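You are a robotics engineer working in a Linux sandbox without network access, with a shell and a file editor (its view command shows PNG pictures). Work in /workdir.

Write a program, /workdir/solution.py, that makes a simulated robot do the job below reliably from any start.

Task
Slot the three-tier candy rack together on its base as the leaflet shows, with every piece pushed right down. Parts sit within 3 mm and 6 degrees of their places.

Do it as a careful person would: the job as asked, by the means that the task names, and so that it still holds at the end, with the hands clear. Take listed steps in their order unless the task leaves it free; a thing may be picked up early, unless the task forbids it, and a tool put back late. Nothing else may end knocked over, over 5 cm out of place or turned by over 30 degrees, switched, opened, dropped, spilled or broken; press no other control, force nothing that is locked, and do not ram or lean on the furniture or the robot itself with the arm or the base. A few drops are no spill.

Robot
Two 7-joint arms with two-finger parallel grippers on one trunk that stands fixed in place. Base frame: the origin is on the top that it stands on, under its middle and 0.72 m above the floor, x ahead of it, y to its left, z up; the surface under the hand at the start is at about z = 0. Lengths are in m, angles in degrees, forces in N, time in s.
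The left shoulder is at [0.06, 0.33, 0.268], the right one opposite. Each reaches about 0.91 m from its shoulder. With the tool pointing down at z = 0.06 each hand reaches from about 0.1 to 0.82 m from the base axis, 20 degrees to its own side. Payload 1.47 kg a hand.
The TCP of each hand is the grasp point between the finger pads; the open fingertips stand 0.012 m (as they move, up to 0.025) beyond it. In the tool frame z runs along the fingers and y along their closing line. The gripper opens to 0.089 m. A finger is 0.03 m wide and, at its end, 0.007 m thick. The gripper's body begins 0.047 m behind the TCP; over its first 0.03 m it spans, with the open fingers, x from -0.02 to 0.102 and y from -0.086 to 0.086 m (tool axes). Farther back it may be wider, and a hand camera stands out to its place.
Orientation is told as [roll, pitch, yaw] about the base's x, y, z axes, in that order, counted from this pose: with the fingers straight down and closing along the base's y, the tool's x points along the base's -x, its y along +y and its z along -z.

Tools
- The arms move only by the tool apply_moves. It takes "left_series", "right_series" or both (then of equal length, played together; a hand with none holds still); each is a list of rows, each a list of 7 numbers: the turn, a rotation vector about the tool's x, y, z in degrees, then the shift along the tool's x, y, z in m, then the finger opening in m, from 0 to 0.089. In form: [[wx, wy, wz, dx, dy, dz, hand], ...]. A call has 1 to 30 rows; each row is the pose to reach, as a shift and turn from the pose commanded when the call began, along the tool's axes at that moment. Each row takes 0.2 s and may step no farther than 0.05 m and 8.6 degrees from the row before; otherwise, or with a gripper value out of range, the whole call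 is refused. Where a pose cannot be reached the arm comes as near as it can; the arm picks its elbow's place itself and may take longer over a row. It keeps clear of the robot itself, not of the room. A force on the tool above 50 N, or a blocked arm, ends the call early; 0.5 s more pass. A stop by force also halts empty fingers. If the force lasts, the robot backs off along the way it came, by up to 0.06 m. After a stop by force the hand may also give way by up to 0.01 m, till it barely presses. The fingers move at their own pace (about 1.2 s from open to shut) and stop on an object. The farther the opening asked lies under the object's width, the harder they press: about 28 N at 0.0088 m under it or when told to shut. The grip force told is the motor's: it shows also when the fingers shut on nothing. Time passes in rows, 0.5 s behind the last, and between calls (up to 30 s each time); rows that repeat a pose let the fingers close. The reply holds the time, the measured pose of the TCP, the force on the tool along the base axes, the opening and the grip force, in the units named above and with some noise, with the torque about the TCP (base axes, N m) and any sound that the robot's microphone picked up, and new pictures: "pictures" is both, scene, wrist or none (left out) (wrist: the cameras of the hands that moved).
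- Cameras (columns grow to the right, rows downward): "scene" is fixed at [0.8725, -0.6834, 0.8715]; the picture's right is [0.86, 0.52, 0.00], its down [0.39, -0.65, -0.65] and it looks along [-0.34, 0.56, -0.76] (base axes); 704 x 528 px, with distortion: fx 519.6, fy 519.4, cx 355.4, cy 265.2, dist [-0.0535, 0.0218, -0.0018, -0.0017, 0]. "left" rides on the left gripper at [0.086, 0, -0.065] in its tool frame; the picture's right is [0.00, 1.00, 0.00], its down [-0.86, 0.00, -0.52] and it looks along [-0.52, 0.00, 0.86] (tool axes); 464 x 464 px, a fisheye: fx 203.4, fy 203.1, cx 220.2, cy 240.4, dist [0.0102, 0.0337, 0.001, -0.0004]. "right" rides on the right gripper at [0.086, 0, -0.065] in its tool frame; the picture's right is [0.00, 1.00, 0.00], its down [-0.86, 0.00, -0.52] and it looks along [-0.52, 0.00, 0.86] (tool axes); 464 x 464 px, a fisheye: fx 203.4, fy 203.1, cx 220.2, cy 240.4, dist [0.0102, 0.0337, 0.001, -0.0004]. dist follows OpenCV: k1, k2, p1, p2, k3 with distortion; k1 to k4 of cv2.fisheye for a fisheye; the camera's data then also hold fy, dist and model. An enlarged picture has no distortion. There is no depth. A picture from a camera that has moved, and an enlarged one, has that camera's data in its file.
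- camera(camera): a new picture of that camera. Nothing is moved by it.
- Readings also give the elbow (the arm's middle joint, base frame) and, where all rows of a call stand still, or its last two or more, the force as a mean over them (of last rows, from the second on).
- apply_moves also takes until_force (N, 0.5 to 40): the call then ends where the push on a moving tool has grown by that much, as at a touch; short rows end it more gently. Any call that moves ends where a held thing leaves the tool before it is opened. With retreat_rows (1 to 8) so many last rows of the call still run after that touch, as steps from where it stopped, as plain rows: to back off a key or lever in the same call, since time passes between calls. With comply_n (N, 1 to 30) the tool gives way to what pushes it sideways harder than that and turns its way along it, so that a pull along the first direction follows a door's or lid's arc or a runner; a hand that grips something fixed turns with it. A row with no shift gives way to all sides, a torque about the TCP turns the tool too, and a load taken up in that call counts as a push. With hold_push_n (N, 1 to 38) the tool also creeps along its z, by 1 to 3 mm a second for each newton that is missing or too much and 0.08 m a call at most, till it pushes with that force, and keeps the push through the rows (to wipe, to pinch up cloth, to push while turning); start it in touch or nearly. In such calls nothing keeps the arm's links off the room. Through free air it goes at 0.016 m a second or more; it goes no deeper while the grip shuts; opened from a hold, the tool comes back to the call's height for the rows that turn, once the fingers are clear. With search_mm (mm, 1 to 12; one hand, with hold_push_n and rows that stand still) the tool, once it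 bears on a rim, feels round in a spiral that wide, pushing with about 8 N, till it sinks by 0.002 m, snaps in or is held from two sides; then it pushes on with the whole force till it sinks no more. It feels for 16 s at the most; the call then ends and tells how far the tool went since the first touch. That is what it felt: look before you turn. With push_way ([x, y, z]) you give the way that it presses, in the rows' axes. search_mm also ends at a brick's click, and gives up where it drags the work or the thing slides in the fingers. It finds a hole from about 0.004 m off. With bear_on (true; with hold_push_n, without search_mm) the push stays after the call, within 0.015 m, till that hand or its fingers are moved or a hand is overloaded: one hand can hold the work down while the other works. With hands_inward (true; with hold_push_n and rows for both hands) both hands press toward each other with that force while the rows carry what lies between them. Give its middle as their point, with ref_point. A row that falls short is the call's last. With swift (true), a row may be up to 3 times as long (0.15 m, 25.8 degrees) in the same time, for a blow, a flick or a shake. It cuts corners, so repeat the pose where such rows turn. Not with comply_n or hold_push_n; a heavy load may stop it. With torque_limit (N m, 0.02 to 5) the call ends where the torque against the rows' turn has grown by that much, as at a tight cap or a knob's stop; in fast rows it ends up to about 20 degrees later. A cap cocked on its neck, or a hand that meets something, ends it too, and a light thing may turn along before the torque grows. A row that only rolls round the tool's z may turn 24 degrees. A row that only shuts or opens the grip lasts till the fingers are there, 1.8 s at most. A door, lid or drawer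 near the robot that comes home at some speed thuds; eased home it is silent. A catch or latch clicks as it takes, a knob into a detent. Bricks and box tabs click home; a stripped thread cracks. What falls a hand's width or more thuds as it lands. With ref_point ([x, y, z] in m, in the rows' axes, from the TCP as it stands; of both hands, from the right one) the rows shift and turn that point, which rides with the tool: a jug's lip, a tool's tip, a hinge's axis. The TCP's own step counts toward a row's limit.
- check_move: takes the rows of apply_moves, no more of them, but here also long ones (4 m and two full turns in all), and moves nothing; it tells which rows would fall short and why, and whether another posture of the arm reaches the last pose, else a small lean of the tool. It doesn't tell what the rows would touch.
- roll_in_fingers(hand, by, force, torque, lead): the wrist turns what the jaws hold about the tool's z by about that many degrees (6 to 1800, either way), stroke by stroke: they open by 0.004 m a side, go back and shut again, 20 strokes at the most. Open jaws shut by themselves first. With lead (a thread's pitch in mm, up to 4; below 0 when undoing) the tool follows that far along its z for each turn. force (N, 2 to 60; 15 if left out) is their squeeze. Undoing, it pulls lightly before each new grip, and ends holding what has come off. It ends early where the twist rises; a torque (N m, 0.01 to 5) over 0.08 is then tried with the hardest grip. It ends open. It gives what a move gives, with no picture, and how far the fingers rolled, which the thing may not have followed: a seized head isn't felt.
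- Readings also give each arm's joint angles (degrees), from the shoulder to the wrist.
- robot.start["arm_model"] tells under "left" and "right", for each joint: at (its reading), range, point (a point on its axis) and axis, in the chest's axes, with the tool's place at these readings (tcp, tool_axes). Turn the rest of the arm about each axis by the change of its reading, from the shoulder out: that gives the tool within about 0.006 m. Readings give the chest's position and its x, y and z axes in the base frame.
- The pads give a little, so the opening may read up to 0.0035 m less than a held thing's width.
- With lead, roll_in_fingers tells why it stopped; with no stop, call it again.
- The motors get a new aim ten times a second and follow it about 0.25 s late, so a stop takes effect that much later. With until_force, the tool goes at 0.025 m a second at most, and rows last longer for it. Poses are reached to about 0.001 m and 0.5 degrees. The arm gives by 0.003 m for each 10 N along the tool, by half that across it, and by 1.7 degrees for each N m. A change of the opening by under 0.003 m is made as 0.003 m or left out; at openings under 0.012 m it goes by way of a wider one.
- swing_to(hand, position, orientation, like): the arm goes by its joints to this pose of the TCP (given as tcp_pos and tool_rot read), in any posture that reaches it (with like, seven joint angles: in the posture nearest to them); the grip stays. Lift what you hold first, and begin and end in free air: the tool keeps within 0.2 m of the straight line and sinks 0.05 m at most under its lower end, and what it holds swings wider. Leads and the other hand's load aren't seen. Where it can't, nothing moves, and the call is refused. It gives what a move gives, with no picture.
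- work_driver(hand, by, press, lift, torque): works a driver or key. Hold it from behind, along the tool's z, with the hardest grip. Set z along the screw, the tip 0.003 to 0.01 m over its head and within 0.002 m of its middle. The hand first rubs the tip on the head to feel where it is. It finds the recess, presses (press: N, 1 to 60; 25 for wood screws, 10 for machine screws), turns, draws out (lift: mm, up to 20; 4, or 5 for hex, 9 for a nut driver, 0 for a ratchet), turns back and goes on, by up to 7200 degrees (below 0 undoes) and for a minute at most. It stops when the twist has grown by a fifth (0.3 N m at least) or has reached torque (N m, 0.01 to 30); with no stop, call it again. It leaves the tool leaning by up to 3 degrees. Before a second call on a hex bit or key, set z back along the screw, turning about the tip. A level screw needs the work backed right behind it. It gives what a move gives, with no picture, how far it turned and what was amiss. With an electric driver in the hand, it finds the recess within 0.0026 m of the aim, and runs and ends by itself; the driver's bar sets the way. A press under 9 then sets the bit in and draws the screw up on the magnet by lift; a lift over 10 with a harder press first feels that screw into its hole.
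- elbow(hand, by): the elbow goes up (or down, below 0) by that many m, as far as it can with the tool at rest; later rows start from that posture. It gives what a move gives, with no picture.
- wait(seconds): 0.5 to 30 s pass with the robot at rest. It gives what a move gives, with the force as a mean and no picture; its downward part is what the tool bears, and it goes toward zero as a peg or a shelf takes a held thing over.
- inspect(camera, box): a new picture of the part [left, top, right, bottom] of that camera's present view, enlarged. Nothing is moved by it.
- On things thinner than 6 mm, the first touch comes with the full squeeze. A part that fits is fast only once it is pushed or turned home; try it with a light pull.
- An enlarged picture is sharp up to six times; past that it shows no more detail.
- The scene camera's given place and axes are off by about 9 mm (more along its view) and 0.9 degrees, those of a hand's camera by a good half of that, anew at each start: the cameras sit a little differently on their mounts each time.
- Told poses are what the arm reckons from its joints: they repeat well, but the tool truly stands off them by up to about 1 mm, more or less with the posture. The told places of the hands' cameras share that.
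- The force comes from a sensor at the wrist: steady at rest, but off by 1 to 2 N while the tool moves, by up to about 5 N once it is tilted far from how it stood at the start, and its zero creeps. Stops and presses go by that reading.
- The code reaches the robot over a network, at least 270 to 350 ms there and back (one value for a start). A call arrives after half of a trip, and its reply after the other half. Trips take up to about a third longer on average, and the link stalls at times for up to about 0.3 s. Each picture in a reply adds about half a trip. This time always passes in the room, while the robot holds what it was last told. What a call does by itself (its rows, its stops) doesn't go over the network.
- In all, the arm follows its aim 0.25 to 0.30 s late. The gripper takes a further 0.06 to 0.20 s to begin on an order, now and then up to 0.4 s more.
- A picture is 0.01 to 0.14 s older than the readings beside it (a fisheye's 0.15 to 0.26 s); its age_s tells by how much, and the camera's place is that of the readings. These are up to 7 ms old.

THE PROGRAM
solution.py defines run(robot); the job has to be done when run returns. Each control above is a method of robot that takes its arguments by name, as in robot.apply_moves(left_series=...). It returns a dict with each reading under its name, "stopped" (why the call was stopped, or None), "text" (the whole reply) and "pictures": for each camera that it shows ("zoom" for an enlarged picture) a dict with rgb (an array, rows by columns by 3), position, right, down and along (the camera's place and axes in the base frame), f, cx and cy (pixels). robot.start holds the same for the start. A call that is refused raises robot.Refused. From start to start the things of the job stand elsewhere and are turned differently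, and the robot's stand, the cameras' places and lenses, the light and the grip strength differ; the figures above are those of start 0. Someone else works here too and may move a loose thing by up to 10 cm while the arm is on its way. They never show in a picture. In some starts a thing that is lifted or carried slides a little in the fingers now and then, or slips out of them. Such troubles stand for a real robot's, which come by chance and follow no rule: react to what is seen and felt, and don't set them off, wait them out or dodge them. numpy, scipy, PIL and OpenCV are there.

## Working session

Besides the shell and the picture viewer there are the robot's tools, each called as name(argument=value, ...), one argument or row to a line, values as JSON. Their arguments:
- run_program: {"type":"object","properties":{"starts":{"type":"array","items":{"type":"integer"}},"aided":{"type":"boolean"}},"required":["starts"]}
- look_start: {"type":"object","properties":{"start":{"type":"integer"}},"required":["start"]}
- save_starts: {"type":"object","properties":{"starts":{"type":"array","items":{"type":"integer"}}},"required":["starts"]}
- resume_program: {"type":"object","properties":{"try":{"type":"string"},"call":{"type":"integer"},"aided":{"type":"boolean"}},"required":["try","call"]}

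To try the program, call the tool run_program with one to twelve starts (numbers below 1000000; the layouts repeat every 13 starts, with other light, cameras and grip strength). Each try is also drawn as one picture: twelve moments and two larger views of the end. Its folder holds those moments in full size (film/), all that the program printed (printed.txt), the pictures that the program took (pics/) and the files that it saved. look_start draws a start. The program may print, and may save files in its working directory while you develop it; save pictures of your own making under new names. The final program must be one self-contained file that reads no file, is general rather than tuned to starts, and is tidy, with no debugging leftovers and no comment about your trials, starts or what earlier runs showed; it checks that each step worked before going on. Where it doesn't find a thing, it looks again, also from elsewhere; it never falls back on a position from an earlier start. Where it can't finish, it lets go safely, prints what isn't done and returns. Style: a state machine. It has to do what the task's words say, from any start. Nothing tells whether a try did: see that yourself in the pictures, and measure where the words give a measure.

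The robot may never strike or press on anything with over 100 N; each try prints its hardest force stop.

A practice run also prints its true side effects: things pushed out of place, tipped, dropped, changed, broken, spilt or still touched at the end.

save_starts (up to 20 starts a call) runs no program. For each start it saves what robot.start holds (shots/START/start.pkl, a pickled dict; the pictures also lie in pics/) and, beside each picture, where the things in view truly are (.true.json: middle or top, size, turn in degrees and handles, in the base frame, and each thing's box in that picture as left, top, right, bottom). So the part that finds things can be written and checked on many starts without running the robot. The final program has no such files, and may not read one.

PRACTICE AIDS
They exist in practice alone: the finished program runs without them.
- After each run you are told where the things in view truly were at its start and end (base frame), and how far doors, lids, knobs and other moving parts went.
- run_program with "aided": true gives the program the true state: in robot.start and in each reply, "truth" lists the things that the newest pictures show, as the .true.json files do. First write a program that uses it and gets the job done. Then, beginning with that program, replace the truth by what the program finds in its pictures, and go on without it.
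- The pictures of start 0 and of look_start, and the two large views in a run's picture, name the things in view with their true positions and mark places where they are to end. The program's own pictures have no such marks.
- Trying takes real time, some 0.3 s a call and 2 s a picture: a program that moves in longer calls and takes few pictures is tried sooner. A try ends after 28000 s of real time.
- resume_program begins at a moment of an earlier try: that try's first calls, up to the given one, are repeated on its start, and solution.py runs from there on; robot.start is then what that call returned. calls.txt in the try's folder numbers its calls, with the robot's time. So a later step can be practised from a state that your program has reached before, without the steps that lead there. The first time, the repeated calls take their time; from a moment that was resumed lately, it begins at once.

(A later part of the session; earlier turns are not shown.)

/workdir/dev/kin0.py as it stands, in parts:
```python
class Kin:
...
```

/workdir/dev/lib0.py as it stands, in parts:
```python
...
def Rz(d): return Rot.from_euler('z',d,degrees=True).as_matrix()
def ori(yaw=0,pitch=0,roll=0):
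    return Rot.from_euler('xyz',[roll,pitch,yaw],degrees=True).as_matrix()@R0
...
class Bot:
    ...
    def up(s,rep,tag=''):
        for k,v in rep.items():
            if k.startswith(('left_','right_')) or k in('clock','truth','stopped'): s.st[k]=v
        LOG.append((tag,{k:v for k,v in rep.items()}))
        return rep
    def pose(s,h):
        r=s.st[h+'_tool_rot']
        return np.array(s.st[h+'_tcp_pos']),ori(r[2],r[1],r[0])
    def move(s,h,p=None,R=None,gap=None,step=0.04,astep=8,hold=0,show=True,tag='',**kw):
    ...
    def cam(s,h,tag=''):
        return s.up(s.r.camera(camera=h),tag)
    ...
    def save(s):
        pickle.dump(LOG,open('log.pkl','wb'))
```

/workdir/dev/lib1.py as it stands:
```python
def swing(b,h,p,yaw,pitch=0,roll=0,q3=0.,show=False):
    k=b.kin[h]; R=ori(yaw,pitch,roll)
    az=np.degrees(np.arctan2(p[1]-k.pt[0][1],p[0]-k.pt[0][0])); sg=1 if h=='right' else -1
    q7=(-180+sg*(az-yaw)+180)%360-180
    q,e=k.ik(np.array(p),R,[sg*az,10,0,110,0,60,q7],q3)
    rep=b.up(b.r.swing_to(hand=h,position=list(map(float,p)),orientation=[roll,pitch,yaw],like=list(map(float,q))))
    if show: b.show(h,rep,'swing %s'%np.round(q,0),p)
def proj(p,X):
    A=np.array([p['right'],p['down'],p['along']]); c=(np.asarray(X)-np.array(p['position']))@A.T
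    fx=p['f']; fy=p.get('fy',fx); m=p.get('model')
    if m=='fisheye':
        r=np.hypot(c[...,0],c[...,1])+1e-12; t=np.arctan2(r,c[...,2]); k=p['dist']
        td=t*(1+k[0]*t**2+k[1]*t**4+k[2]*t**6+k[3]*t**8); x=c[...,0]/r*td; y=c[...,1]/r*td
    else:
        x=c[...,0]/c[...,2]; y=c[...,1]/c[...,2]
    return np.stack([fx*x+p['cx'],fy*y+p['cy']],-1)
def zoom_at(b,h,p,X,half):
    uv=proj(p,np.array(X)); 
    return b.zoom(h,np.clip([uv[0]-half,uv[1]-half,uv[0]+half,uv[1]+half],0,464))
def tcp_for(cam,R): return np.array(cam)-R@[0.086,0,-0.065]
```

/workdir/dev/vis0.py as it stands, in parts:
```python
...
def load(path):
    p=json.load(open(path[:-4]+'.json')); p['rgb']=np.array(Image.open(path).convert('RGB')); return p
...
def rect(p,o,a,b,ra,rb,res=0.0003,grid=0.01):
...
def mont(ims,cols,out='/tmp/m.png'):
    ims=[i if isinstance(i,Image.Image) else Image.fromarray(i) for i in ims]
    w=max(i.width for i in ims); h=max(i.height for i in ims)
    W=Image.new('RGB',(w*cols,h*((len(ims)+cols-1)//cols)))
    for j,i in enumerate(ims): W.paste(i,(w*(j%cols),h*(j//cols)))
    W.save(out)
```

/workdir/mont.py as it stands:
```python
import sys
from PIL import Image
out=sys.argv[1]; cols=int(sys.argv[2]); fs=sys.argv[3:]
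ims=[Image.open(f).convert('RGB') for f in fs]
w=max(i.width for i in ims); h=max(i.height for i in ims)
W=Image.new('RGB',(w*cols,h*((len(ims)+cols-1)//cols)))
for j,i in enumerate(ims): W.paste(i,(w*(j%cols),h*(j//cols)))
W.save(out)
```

View /tmp/m.png

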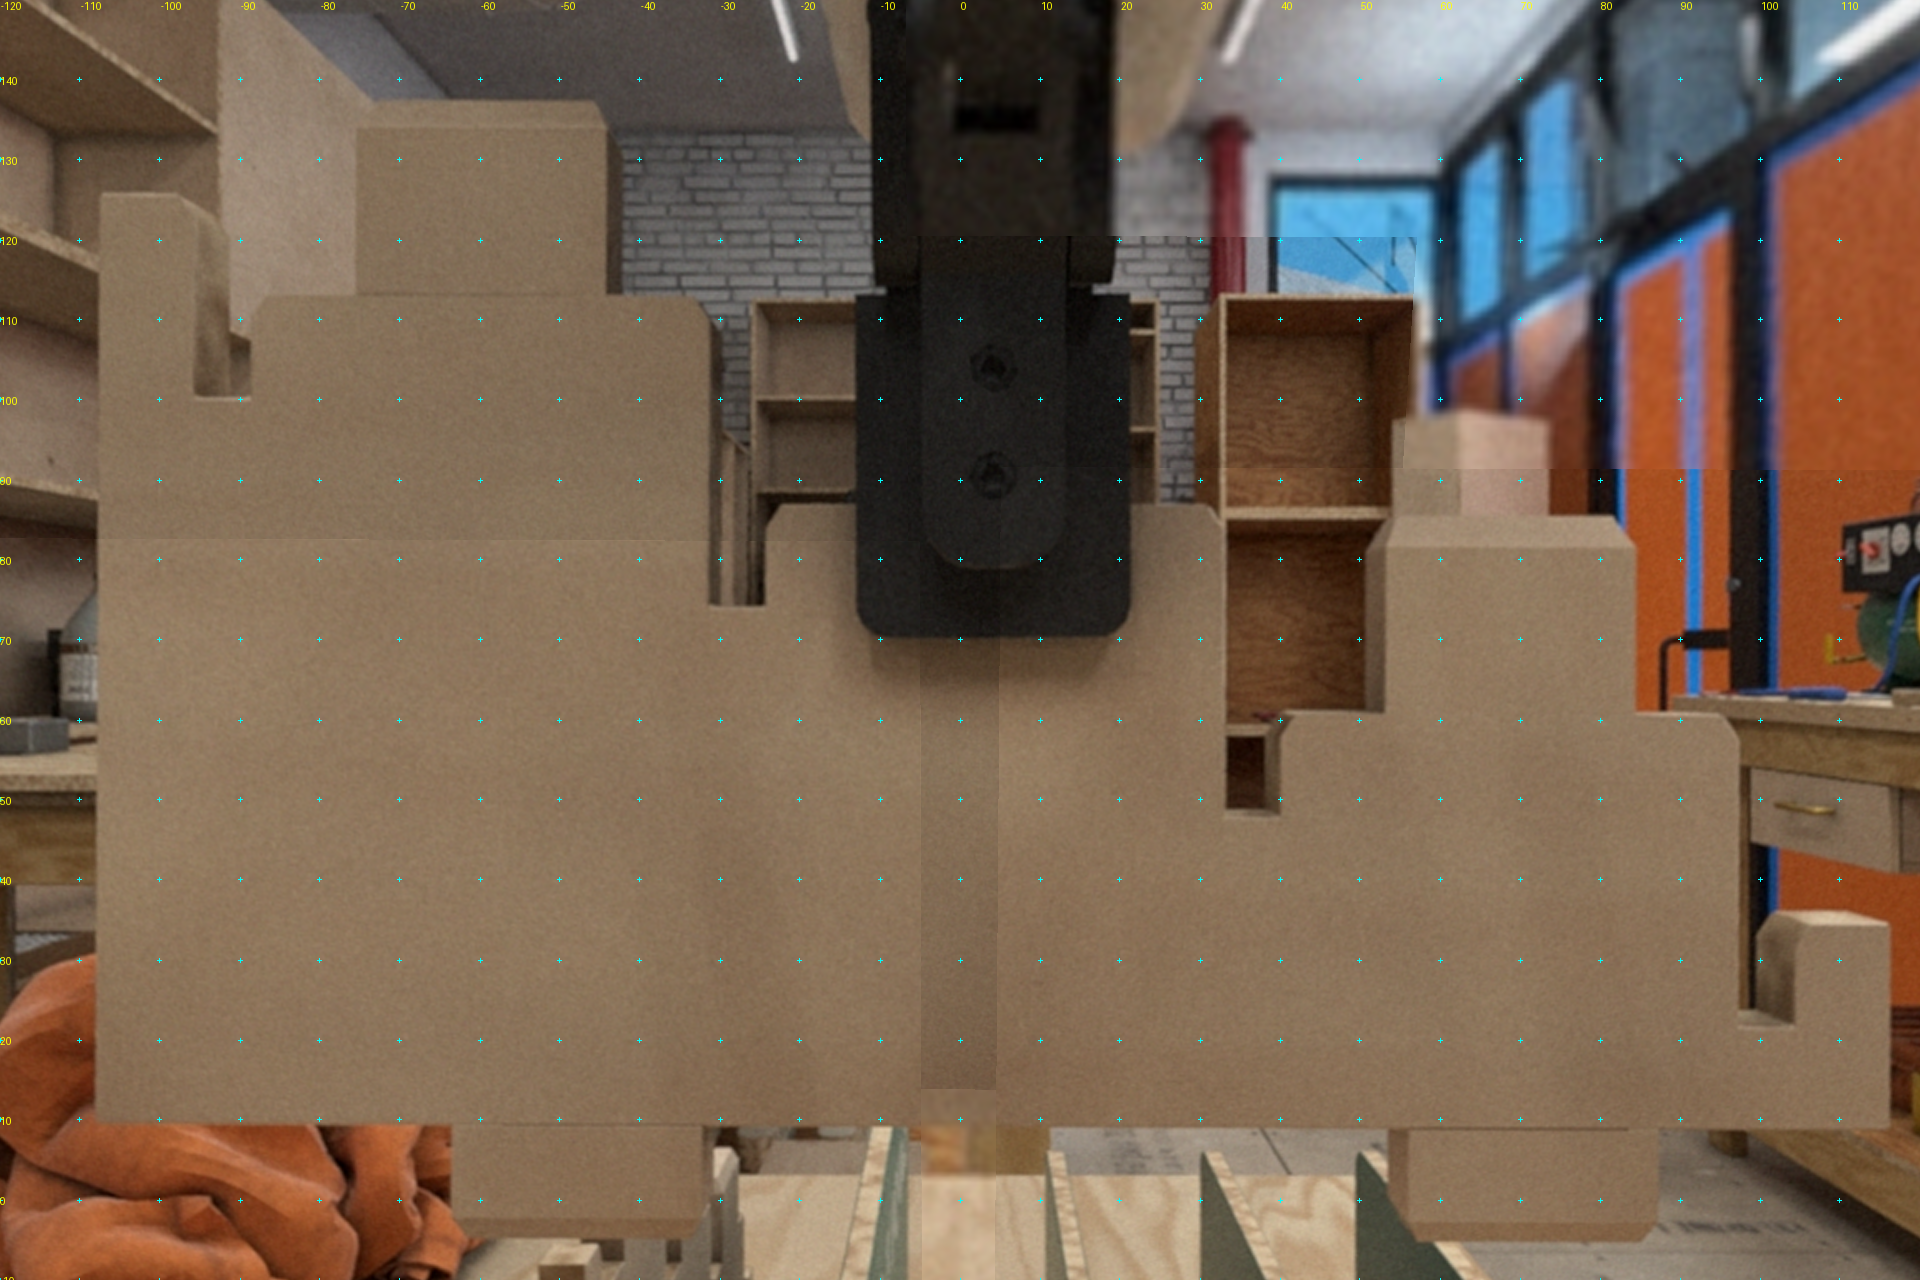

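```bash
cd /workdir/dev; python3 -c "
from vis0 import *
d='../runs/006_start0/pics/'
a=[1,0,0]; b=[0,0,1]
o=np.array([0.5347,-0.1543+0.003-0.0,0.2798-0.085+0.014])
i1=rect(load(d+'038_zoom.png'),o,a,b,(-.13,-.07),(-.015,.03),0.0001)
i2=rect(load(d+'039_zoom.png'),o,a,b,(.075,.135),(-.015,.03),0.0001)
o=np.array([0.5357,0.0499-0.003,0.2787-0.0546+0.016])
i3=rect(load(d+'083_zoom.png'),o,a,b,(-.03,.03),(-.005,.04),0.0001)
mont([i1,i2,i3],3)
"

```

```text
(no output)
```

View /tmp/m.png

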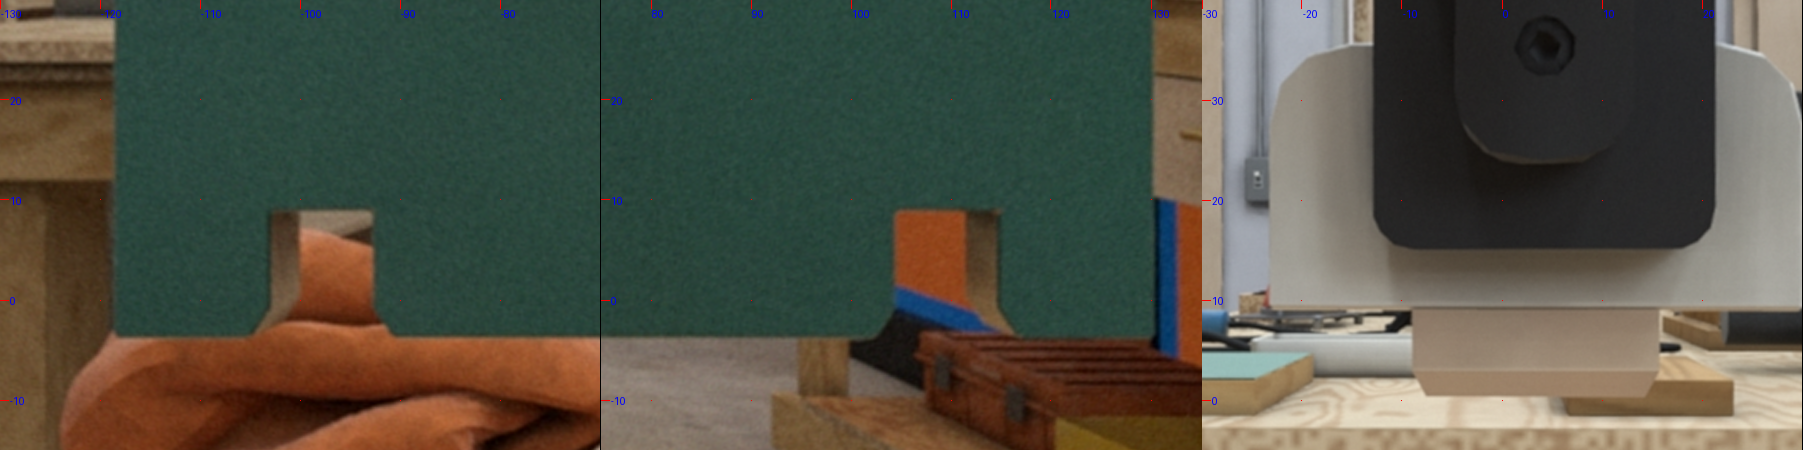

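save_starts(
  starts=[13,14,15,16,17,18,19,20,21,22,23,24,25,34,35,47,48,60,61,73],
)

```text
shots/13: start.pkl, pics/000_scene.true.json, pics/000_right.true.json, pics/000_left.true.json
shots/14: start.pkl, pics/000_scene.true.json, pics/000_right.true.json, pics/000_left.true.json
shots/15: start.pkl, pics/000_scene.true.json, pics/000_right.true.json, pics/000_left.true.json
shots/16: start.pkl, pics/000_scene.true.json, pics/000_right.true.json, pics/000_left.true.json
shots/17: start.pkl, pics/000_scene.true.json, pics/000_right.true.json, pics/000_left.true.json
shots/18: start.pkl, pics/000_scene.true.json, pics/000_right.true.json, pics/000_left.true.json
shots/19: start.pkl, pics/000_scene.true.json, pics/000_right.true.json, pics/000_left.true.json
shots/20: start.pkl, pics/000_scene.true.json, pics/000_right.true.json, pics/000_left.true.json
shots/21: start.pkl, pics/000_scene.true.json, pics/000_right.true.json, pics/000_left.true.json
shots/22: start.pkl, pics/000_scene.true.json, pics/000_right.true.json, pics/000_left.true.json
shots/23: start.pkl, pics/000_scene.true.json, pics/000_right.true.json, pics/000_left.true.json
shots/24: start.pkl, pics/000_scene.true.json, pics/000_right.true.json, pics/000_left.true.json
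shots/25: start.pkl, pics/000_scene.true.json, pics/000_right.true.json, pics/000_left.true.json
shots/34: start.pkl, pics/000_scene.true.json, pics/000_right.true.json, pics/000_left.true.json
shots/35: start.pkl, pics/000_scene.true.json, pics/000_right.true.json, pics/000_left.true.json
shots/47: start.pkl, pics/000_scene.true.json, pics/000_right.true.json, pics/000_left.true.json
shots/48: start.pkl, pics/000_scene.true.json, pics/000_right.true.json, pics/000_left.true.json
shots/60: start.pkl, pics/000_scene.true.json, pics/000_right.true.json, pics/000_left.true.json
shots/61: start.pkl, pics/000_scene.true.json, pics/000_right.true.json, pics/000_left.true.json
shots/73: start.pkl, pics/000_scene.true.json, pics/000_right.true.json, pics/000_left.true.json
```

```bash
cd /workdir; python3 -c "
import json,pickle,os
for i in sorted(map(int,os.listdir('shots')),key=lambda i:(i%13,i)):
    seen={}
    for c in ['scene','left','right']:
        t=json.load(open(f'shots/{i}/pics/000_{c}.true.json'))
        for th in t['things']: seen[th['name']]=th
    s=pickle.load(open(f'shots/{i}/start.pkl','rb'))
    L=seen.get('candy rack leaflet'); B=seen['candy rack base']
    print(i%13,i,B['centre'],B['yaw'],L and (L['centre'],L['yaw'],L['tilt']),s['left_tcp_pos'],s['right_tcp_pos'],s['pictures']['scene']['position'].round(2))
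"; python3 mont.py /tmp/m.png 3 shots/{21,34,47,22,35,48}/pics/000_scene.png
```

```text
0 0 [0.535, -0.055, 0.022] 90.0 ([0.249, 0.238, 0.133], 90.0, 0) [0.4114, 0.2118, 0.3164] [0.4118, -0.2115, 0.2868] [ 0.87 -0.68  0.87]
0 13 [0.535, -0.055, 0.022] 90.0 ([0.249, 0.238, 0.133], 90.0, 0) [0.4231, 0.187, 0.2715] [0.4473, -0.2258, 0.2574] [0.79 0.49 0.97]
1 1 [0.481, 0.007, 0.022] 45.0 None [0.3953, 0.2398, 0.3169] [0.3699, -0.1287, 0.3073] [1.3  0.25 0.82]
1 14 [0.481, 0.007, 0.022] 45.0 None [0.3915, 0.2474, 0.288] [0.3806, -0.0931, 0.2912] [ 0.54 -0.73  0.87]
2 2 [0.481, 0.007, 0.022] 45.0 ([0.495, 0.484, 0.133], 46.0, 0) [0.3972, 0.2374, 0.3367] [0.6651, -0.3299, 0.2156] [1.26 0.25 0.87]
2 15 [0.481, 0.007, 0.022] 45.0 ([0.495, 0.484, 0.133], 46.0, 0) [0.424, 0.3246, 0.2827] [0.5499, -0.3308, 0.2827] [1.24 0.45 0.74]
3 3 [0.535, -0.055, 0.022] 90.0 ([0.227, 0.277, 0.133], 88.0, 0) [0.4361, 0.155, 0.2804] [0.4347, -0.1577, 0.2948] [0.89 0.66 0.84]
3 16 [0.535, -0.055, 0.022] 90.0 ([0.227, 0.277, 0.133], 88.0, 0) [0.4155, 0.2045, 0.3018] [0.3556, -0.1638, 0.3581] [ 1.   -0.5   0.96]
4 4 [0.535, -0.055, 0.022] 90.0 None [0.3552, 0.1643, 0.3525] [0.435, -0.1574, 0.284] [ 0.92 -0.75  0.79]
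4 17 [0.535, -0.055, 0.022] 90.0 ([0.23, 0.291, 0.133], 90.0, 0) [0.4442, 0.1295, 0.2539] [0.413, -0.2078, 0.2716] [1.   0.83 1.16]
5 5 [0.481, 0.007, 0.022] 45.0 None [0.3064, 0.6455, 0.2743] [0.4564, -0.0787, 0.2793] [ 0.46 -0.77  1.22]
5 18 [0.481, 0.007, 0.022] 45.0 ([0.523, 0.469, 0.133], 47.0, 0) [0.385, 0.2566, 0.287] [0.3877, -0.0565, 0.3255] [1.55 0.19 1.05]
6 6 [0.481, 0.007, 0.022] 45.0 None [0.4013, 0.2307, 0.2896] [0.3866, -0.0629, 0.3273] [1.59 0.19 0.96]
6 19 [0.481, 0.007, 0.022] 45.0 None [0.3308, 0.2101, 0.3625] [0.3779, -0.1017, 0.3617] [1.26 0.4  0.7 ]
7 7 [0.481, 0.007, 0.022] 45.0 ([0.473, 0.504, 0.133], 43.0, 0) [0.3671, 0.2814, 0.351] [0.3784, -0.0998, 0.3447] [1.32 0.26 0.74]
7 20 [0.481, 0.007, 0.022] 45.0 ([0.473, 0.504, 0.133], 43.0, 0) [0.4047, 0.2238, 0.2931] [0.3765, -0.1086, 0.3384] [1.29 0.38 0.7 ]
8 8 [0.481, 0.007, 0.022] 45.0 ([0.575, 0.482, 0.093], 152.0, 92) [0.5134, 0.3342, 0.2783] [0.3804, -0.0924, 0.3233] [ 0.77 -0.89  0.96]
8 21 [0.481, 0.007, 0.022] 45.0 ([0.575, 0.482, 0.093], 152.0, 92) [0.4134, 0.208, 0.2642] [0.3778, -0.1032, 0.3464] [ 0.78 -0.88  0.96]
8 34 [0.481, 0.007, 0.022] 45.0 ([0.575, 0.482, 0.093], 152.0, 92) [0.401, 0.2308, 0.2982] [0.3768, -0.1067, 0.3291] [ 0.78 -0.83  1.02]
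8 47 [0.481, 0.007, 0.022] 45.0 ([0.575, 0.482, 0.093], 152.0, 92) [0.3699, 0.279, 0.305] [0.3843, -0.0756, 0.313] [ 0.49 -0.57  0.86]
8 60 [0.481, 0.007, 0.022] 45.0 ([0.575, 0.482, 0.093], 152.0, 92) [0.3837, 0.2582, 0.2975] [0.4394, -0.1447, 0.2889] [ 0.63 -0.42  0.96]
8 73 [0.481, 0.007, 0.022] 45.0 ([0.575, 0.482, 0.093], 152.0, 92) [0.4069, 0.2734, 0.362] [0.4521, -0.0985, 0.2839] [ 0.65 -0.63  0.75]
9 9 [0.481, 0.006, 0.022] 45.0 None [0.4099, 0.2153, 0.3031] [0.3778, -0.1013, 0.3174] [1.41 0.37 0.76]
9 22 [0.481, 0.006, 0.022] 45.0 None [0.392, 0.246, 0.2931] [0.386, -0.0676, 0.3373] [1.39 0.1  1.32]
9 35 [0.481, 0.006, 0.022] 45.0 None [0.4033, 0.2272, 0.3257] [0.3841, -0.0776, 0.3612] [1.63 0.04 1.12]
9 48 [0.481, 0.006, 0.022] 45.0 None [0.4041, 0.2256, 0.3086] [0.3764, -0.1081, 0.3496] [1.4  0.07 0.86]
9 61 [0.481, 0.006, 0.022] 45.0 None [0.381, 0.2636, 0.3135] [0.3765, -0.1079, 0.3558] [1.99 0.05 1.29]
10 10 [0.535, -0.055, 0.022] 90.0 ([0.244, 0.24, 0.133], 91.0, 0) [0.434, 0.1604, 0.266] [0.4224, -0.1893, 0.3123] [1.02 0.61 0.78]
10 23 [0.535, -0.055, 0.022] 90.0 ([0.244, 0.24, 0.133], 91.0, 0) [0.3539, 0.1674, 0.3609] [0.3448, -0.1856, 0.3402] [1.   0.57 0.83]
11 11 [0.481, 0.007, 0.022] 45.0 None [0.3397, 0.1944, 0.3575] [0.3872, -0.0583, 0.3487] [ 1.36 -0.14  1.21]
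11 24 [0.481, 0.007, 0.022] 45.0 None [0.3072, 0.6454, 0.3345] [0.3871, -0.0607, 0.2762] [1.56 0.14 0.97]
12 12 [0.535, -0.055, 0.022] 90.0 ([0.241, 0.255, 0.133], 90.0, 0) [0.4298, 0.1717, 0.2557] [0.4387, -0.1477, 0.2764] [ 1.08 -0.5   0.91]
12 25 [0.535, -0.055, 0.022] 90.0 ([0.241, 0.255, 0.133], 90.0, 0) [0.3682, 0.1328, 0.3258] [0.4076, -0.219, 0.3122] [0.74 0.6  0.92]
```

View /tmp/m.png

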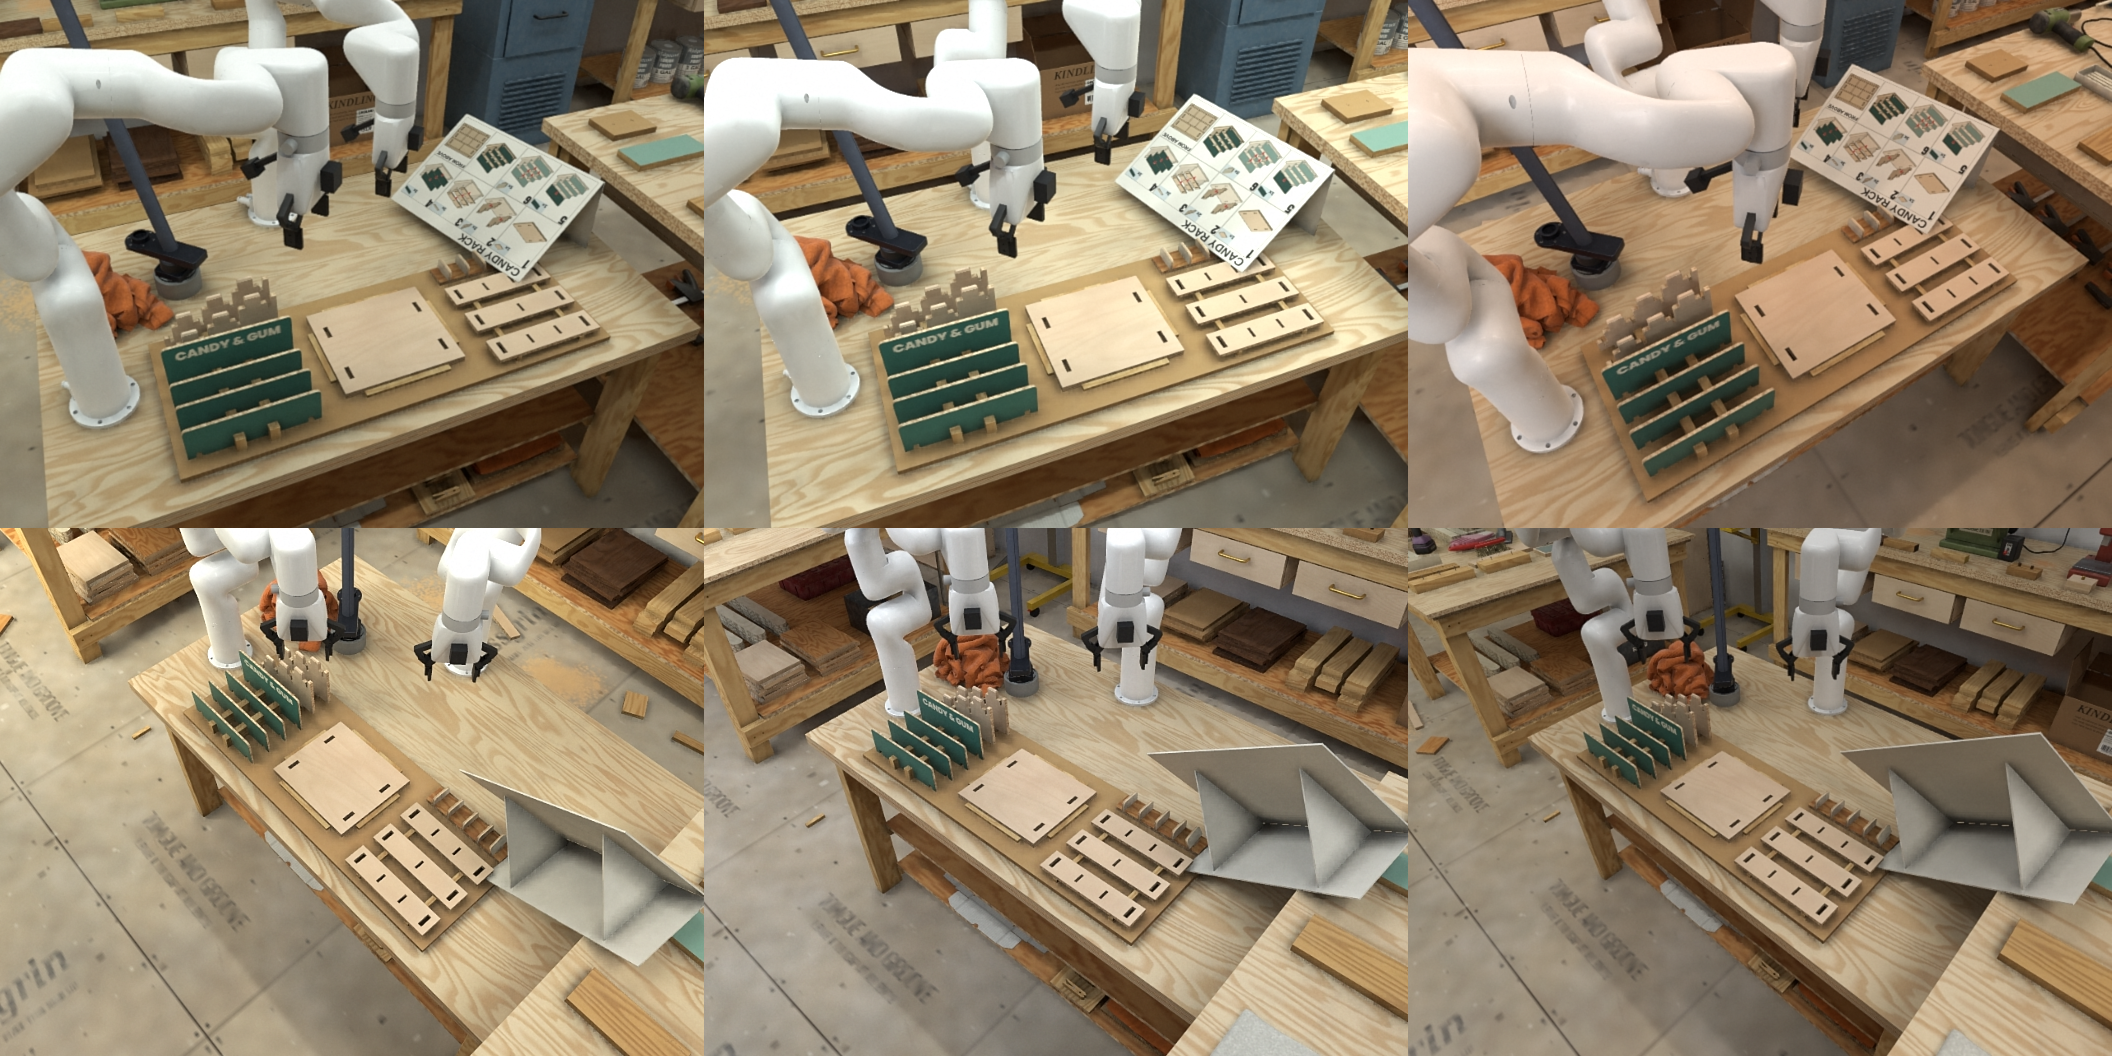

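```bash
cd /workdir/dev
cat > e4.py <<'EOF'
def run(robot):
    b=Bot(robot); b.kin={h:Kin(robot.start,h) for h in('left','right')}
    try: job(robot,b)
    finally: b.save()
def job(robot,b):
    base=[t for t in robot.start['truth'] if t['name']=='candy rack base'][0]
    psi=round((base['yaw']-90)/45)*45
    c=np.array([0.535,-0.055,0]) if psi==0 else np.array([0.4812,0.0066,0])
    Rj=Rz(psi)
    J=lambda u,v,z: c+Rj@[u,v,z]
    def tr(h,name):
        p,R=b.pose(h)
        ts=[t for t in b.st['truth'] if name in t['name']]
        if not ts: return
        t=min(ts,key=lambda t:np.linalg.norm(np.array(t['centre'])-p))
        print('   TRUTH',name,'jig',np.round(Rj.T@(np.array(t['centre'])-c)*1000,1),'tool',np.round(R.T@(np.array(t['centre'])-p)*1000,1),t['yaw'],t['tilt'],t['foot_top_z'])
    def say(h,tag,rep=None):
        s=b.st; p,R=b.pose(h)
        print(tag,h[0],s['clock'],np.round(Rj.T@(p-c)*1000,1),s[h+'_tool_rot'],'F',np.round(Rj.T@s[h+'_force'],1),'M',s[h+'_moment'],'g',s[h+'_finger_gap'],s[h+'_gripper_force'],'q3',s[h+'_joint angles'][2],(s['stopped'] or '')[:60],[l for l in (rep or {}).get('text','').split('\n') if 'sound' in l or 'heard' in l] or '')
    def mv(h,u,v,z,yaw,tilt=0,fine=False,tag='',**kw):
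        R=ori(psi+yaw,tilt); p=J(u,v,z)
        pics=kw.pop('pictures',None)
        rep=b.move(h,p,R,show=False,tag=tag,hold=kw.pop('hold',2 if fine else 0),**kw)
        for k in range(3 if fine else 0):
            if np.linalg.norm(b.pose(h)[0]-p)<0.0003: break
            rep=b.move(h,p,R,show=False,hold=2,tag=tag)
            if k==2: print('   not settled',np.round((b.pose(h)[0]-p)*1000,1))
        if pics: b.cam(h,tag)
        if rep['stopped'] or tag.startswith('!'): say(h,tag,rep)
        return rep
    def sw(h,u,v,z,yaw): swing(b,h,J(u,v,z),psi+yaw)
    def grip(h,g,tag):
        b.gap[h]=g
        rep=b.up(robot.apply_moves(**{h+'_series':[[0,0,0,0,0,0,g]]}),tag); return rep
    def insert(h,u,v,z0,z1,yaw,name,tilt=0):
        mv(h,u,v,z0+0.012,yaw,tilt,fine=True,step=0.02,pictures=1,tag='hover '+name); tr(h,name)
        mv(h,u,v,z0,yaw,tilt,fine=True,step=0.01,tag='!above')
        for z in np.linspace(z0,z1,4)[1:]:
            p,R=b.pose(h); rep=b.move(h,p+[0,0,z-p[2]],R,show=False,step=0.003,until_force=12,hold=0); say(h,'  in',rep)
            if rep['stopped']: break
        p,R=b.pose(h); rep=b.move(h,p+[0,0,-0.006],R,show=False,step=0.002,until_force=15); say(h,'  push',rep); tr(h,name)
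    R_,L_='right','left'
    # calibration views
    sw(L_,0.0,0.3,0.33,180)
    for h in (R_,L_):
        sw(h,0,0,0.27,180)
        for u,v,z,yaw,tilt in ((0,0,0.16,180,0),(0,0,0.16,90,0),(0,0,0.16,135,0),(0,0,0.16,225,0),(0,0,0.16,270,0),(-0.04,0,0.24,180,0),(-0.08,0,0.16,180,20)):
            mv(h,u,v,z,yaw,tilt,hold=2,pictures=1,tag='cal')
        mv(h,0,-0.25 if h==R_ else 0.25,0.3,135,pictures=1,hold=2,tag='over')
    T=0.029
    h=R_
    for u0,v1 in ((-0.13,0.1),(-0.078,-0.1)):
        sw(h,u0,-0.3,0.26,90)
        mv(h,u0,-0.3,0.19,90,gap=0.025,fine=True,pictures=1,tag='look side')
        mv(h,u0,-0.3,0.112,90,step=0.02,until_force=8); mv(h,u0,-0.3,0.112,90,fine=True)
        grip(h,0,'grip'); b.cam(h,'gripped side'); say(h,'gripped'); tr(h,'side')
        mv(h,u0,-0.3,0.26,90,step=0.02,tag='!lifted'); tr(h,'side')
        mv(h,0,v1,0.26,180,step=0.03,pictures=1,tag='high side')
        insert(h,0,v1,T+0.084+0.017,T+0.084+0.001,180,'side')
        grip(h,0.025,'open'); mv(h,0,v1,0.2,180,step=0.02,hold=1,pictures=1,tag='placed side'); tr(h,'side')
        mv(h,0,v1,0.26,180)
    mv(h,0.05,-0.3,0.3,90)
    h=L_
    sh=[t for t in robot.start['truth'] if 'shelf' in t['name']]
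    order={0:(-0.049,0.036,0.121),1:(-0.049,0.121,0.036)}[0 if psi==0 else 1]
    for k,u0 in enumerate(order):
        u1=0.062-0.062*k; zt=T+0.059+0.025*k
        tilt=0; dv=0
        if psi and u0>0.1: tilt=-18; dv=-0.03
        if psi and 0<u0<0.1: tilt=0; dv=-0.01
        sw(h,u0*0.3,0.25,0.25,90)
        mv(h,u0,0.3+dv,0.10,90,tilt,gap=0.075,fine=True,pictures=1,tag='!look shelf')
        mv(h,u0,0.3+dv,0.038,90,tilt,step=0.02,until_force=8); mv(h,u0,0.3+dv,0.038,90,tilt,fine=True)
        grip(h,0.04,'grip'); b.cam(h,'gripped shelf'); say(h,'gripped'); tr(h,'shelf')
        mv(h,u0,0.3+dv,0.07,90,tilt,step=0.02)
        mv(h,u0*0.7,0.28+dv,0.2,90,tilt,step=0.02,tag='!lifted'); tr(h,'shelf')
        mv(h,u1,dv,0.2,90,tilt,step=0.03,pictures=1,tag='high shelf')
        insert(h,u1,dv,zt+0.005+0.027,zt+0.005+0.001,90,'shelf',tilt)
        grip(h,0.066,'open'); mv(h,u1,dv,0.2,90,tilt,step=0.02,hold=1,pictures=1,tag='placed shelf'); tr(h,'shelf')
        mv(h,u1,0,0.25,90)
    mv(h,0,0.3,0.3,135)
    h=R_
    for k,u0 in enumerate((0.13,0.078,0.026,-0.026)):
        name='lip' if k<3 else 'header'; H=0.075 if k<3 else 0.112; over=0.009 if k<3 else -0.004
        u1=0.093-0.062*k; zb=T+0.001+0.025*k
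        sw(h,u0,-0.3,0.26,90)
        mv(h,u0,-0.3,0.18,90,gap=0.022,fine=True,pictures=1,tag='look '+name)
        mv(h,u0,-0.3,0.014+H+over,90,step=0.02,until_force=8); mv(h,u0,-0.3,0.014+H+over,90,fine=True)
        grip(h,0,'grip'); b.cam(h,'gripped '+name); say(h,'gripped'); tr(h,name)
        zc=0.175+H+over
        mv(h,u0,-0.3,zc,90,step=0.02,tag='!lifted'); tr(h,name)
        mv(h,u1,0,zc,90,step=0.03,pictures=1,tag='high '+name)
        off=0.002 if k<3 else -0.0015
        ztop=T+0.059+0.025*min(k,2)
        mv(h,u1+off,0,ztop+0.012+H+over,90,fine=True,step=0.02,pictures=1,tag='hover0 '+name)
        mv(h,u1+off,0,ztop-0.004+H+over,90,step=0.005,until_force=8,tag='!beside')
        if k<3: insert(h,u1,0,zb+0.036+H+over,zb+0.001+H+over,90,name)
        else:
            mv(h,u1,0,ztop-0.004+H+over,90,fine=True,tag='!against')
            mv(h,u1,0,zb+H+over-0.005,90,step=0.003,until_force=15,tag='!push'); tr(h,name)
        grip(h,0.022,'open'); mv(h,u1,0,zb+H+0.07,90,step=0.02,hold=1,pictures=1,tag='placed '+name); tr(h,name)
        mv(h,u1,0,0.3,90)
    mv(h,0.05,-0.3,0.3,90)
    h=L_
    for k,(u1,v1,t) in enumerate(((0.062,-0.0333,0),(0.062,0.0333,0),(0,-0.0333,1),(0,0.0333,1),(-0.062,0,2))):
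        v0=0.208+0.046*k; zt=T+0.059+0.025*t
        sw(h,-0.1,v0,0.27,180)
        mv(h,-0.13,v0,0.105,180,gap=0.022,fine=True,pictures=1,tag='look divider')
        mv(h,-0.13,v0,0.054,180,step=0.02,until_force=8); mv(h,-0.13,v0,0.054,180,fine=True)
        grip(h,0,'grip'); b.cam(h,'gripped divider'); say(h,'gripped'); tr(h,'divider')
        mv(h,-0.13,v0,0.08,180,step=0.02)
        mv(h,u1,0.2,0.23,180,step=0.03,tag='!lifted'); tr(h,'divider')
        mv(h,u1,v1,0.23,180,step=0.03,pictures=1,tag='high divider')
        insert(h,u1,v1,zt+0.030+0.011,zt+0.030+0.001,180,'divider')
        grip(h,0.022,'open'); mv(h,u1,v1,zt+0.085,180,step=0.02,hold=1,pictures=1,tag='placed divider'); tr(h,'divider')
        mv(h,u1,v1,0.27,180)
    mv(h,0.02,0,0.3,180,hold=2,pictures=1,tag='final')
    mv(h,0,0.3,0.3,180)
EOF
cat lib0.py kin0.py lib1.py e4.py > ../solution.py
```

```text
(no output)
```

run_program(
  starts=[0],
  aided=true,
)

```text
start 0: the program ran to its end; ended at 807 s after 497 calls; force stops 0; side effects: none; picture: runs/008_start0/film.png
truly, at the start (base frame, m): stepped rack side middle [0.457, -0.355, 0.083], turned 90.0 degrees; stepped rack side middle [0.405, -0.355, 0.083], turned 90.0 degrees; slotted rack shelf middle [0.656, 0.245, 0.029], turned 90.0 degrees; slotted rack shelf middle [0.486, 0.245, 0.029], turned 90.0 degrees; slotted rack shelf middle [0.571, 0.245, 0.029], turned 90.0 degrees; rack lip middle [0.665, -0.355, 0.052], turned 90.0 degrees; rack lip middle [0.613, -0.355, 0.052], turned 90.0 degrees; rack lip middle [0.561, -0.355, 0.052], turned 90.0 degrees; rack header middle [0.509, -0.355, 0.07], turned 90.0 degrees; lane divider middle [0.405, 0.153, 0.033], turned 180.0 degrees; lane divider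 middle [0.405, 0.199, 0.033], turned 180.0 degrees; lane divider middle [0.405, 0.245, 0.033], turned 180.0 degrees; lane divider middle [0.405, 0.291, 0.033], turned 180.0 degrees; lane divider middle [0.405, 0.337, 0.033], turned 180.0 degrees; candy rack leaflet middle [0.249, 0.238, 0.133], turned 90.0 degrees; candy rack base middle [0.535, -0.055, 0.022], turned 90.0 degrees
truly, at the end (base frame, m): stepped rack side middle [0.536, -0.155, 0.084], turned -180.0 degrees; stepped rack side middle [0.536, 0.045, 0.084], turned -180.0 degrees; slotted rack shelf middle [0.474, -0.055, 0.134], turned 90.0 degrees; slotted rack shelf middle [0.598, -0.055, 0.084], turned 90.0 degrees; slotted rack shelf middle [0.536, -0.055, 0.109], turned 90.0 degrees; rack lip middle [0.629, -0.055, 0.067], turned 90.0 degrees; rack lip middle [0.567, -0.055, 0.092], turned 90.0 degrees; rack lip middle [0.505, -0.055, 0.117], turned 90.0 degrees; rack header middle [0.443, -0.055, 0.16], turned 90.0 degrees; lane divider middle [0.598, -0.088, 0.097], turned -180.0 degrees; lane divider middle [0.598, -0.022, 0.097], turned -180.0 degrees; lane divider middle [0.537, -0.07, 0.116], turned 180.0 degrees; lane divider middle [0.537, -0.005, 0.116], turned -180.0 degrees; lane divider middle [0.474, -0.06, 0.155], turned 180.0 degrees; candy rack leaflet middle [0.249, 0.238, 0.133], turned 90.0 degrees; candy rack base middle [0.535, -0.055, 0.022], turned 90.0 degrees
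, 0.02] g 0.006 27.6 q3 0.4  
   TRUTH divider jig [-130.  346.   33.] tool [ 0.2  0.3 21. ] -180.0 0 [0.016, 0.05]
!lifted l 726.5 [  0.4 199.9 229.6] [0.0, -0.1, -179.9] F [0.3 0.1 0.3] M [-0.04, 0.03, 0.01] g 0.006 27.7 q3 8.5  
   TRUTH divider jig [  1. 200. 208.] tool [ 0.6 -0.1 21.6] -180.0 0 [0.191, 0.226]
   not settled [ 0.1  0.5 -0.1]
   TRUTH divider jig [  1.  33. 145.] tool [ 0.9  0.8 20.9] -180.0 0 [0.127, 0.162]
   not settled [ 0.5  0.1 -0.4]
!above l 742.4 [  0.5  33.4 153.6] [0.0, 0.0, -179.9] F [0.2 0.2 0.5] M [-0.05, 0.03, 0.01] g 0.006 26.9 q3 13.1  
  in l 743.5 [  0.4  33.3 151.7] [0.0, 0.0, -179.9] F [0.2 0.2 0.5] M [-0.05, 0.01, 0.01] g 0.006 27.4 q3 13.1  
  in l 744.8 [  0.7  32.9 151.6] [0.0, -0.1, -179.9] F [-1.8  1.7  6.6] M [0.01, 0.14, 0.0] g 0.006 27.5 q3 13.1  
  in l 746.2 [  1.4  31.  151.7] [0.4, 0.1, -180.0] F [-4.1  2.3 17.2] M [0.03, 0.32, 0.01] g 0.006 26.9 q3 13.1  
  push l 748.0 [  1.9  29.6 151.2] [0.4, 0.6, -180.0] F [-7.3  4.6 25.1] M [0.11, 0.21, 0.03] g 0.006 26.7 q3 13.1  
   TRUTH divider jig [  2.  29. 130.] tool [-0.1  0.5 21.2] -180.0 0 [0.113, 0.148]
   TRUTH divider jig [  2.  29. 130.] tool [ 3.1  7.9 50. ] -180.0 0 [0.113, 0.148]
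gripped l 769.4 [-129.9  392.1   53.8] [0.2, -0.4, 179.9] F [0.4 0.3 0.4] M [-0.07, 0.05, 0.03] g 0.006 27.0 q3 -0.7  
   TRUTH divider jig [-130.  392.   33.] tool [ 0.   0.  20.8] 180.0 0 [0.016, 0.05]
!lifted l 773.9 [-63.2 199.3 229.3] [-0.2, 0.2, 179.9] F [ 0.5  0.3 -0.1] M [-0.06, 0.06, 0.02] g 0.006 27.3 q3 13.9  
   TRUTH divider jig [-63. 199. 208.] tool [ 0.1  0.4 21.3] 180.0 1 [0.191, 0.226]
   not settled [ 0.4 -0.3  0.2]
   TRUTH divider jig [-62.   0. 170.] tool [-0.4 -0.2 21.2] 180.0 1 [0.153, 0.188]
   not settled [-0.1  0.6 -0.3]
!above l 789.7 [-62.1   0.6 178.7] [0.2, 0.3, 180.0] F [0.4 0.5 0.3] M [-0.09, 0.04, 0.02] g 0.006 27.4 q3 21.5  
  in l 791.0 [-61.9   0.2 176.3] [0.2, 0.3, 180.0] F [-0.2  0.8  2.2] M [-0.08, 0.06, 0.02] g 0.006 27.2 q3 21.5  
  in l 792.3 [-61.9  -0.5 176.5] [0.2, 0.2, 179.9] F [-1.7  1.9  8.9] M [-0.03, 0.19, 0.0] g 0.006 26.9 q3 21.5  
  in l 793.8 [-61.3  -1.9 176.2] [0.5, 0.4, 179.9] F [-3.7  2.4 18.1] M [-0.01, 0.29, 0.01] g 0.006 27.5 q3 21.5  
  push l 795.5 [-60.8  -4.1 175.6] [0.7, 1.0, 179.9] F [-6.4  3.5 25.8] M [0.04, 0.15, 0.03] g 0.006 27.2 q3 21.5  
   TRUTH divider jig [-61.  -4. 155.] tool [-0.6 -0.4 20.6] 180.0 0 [0.138, 0.173]
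   TRUTH divider jig [-61.  -5. 155.] tool [ 1.9 10.1 50.9] 180.0 0 [0.138, 0.173]
```

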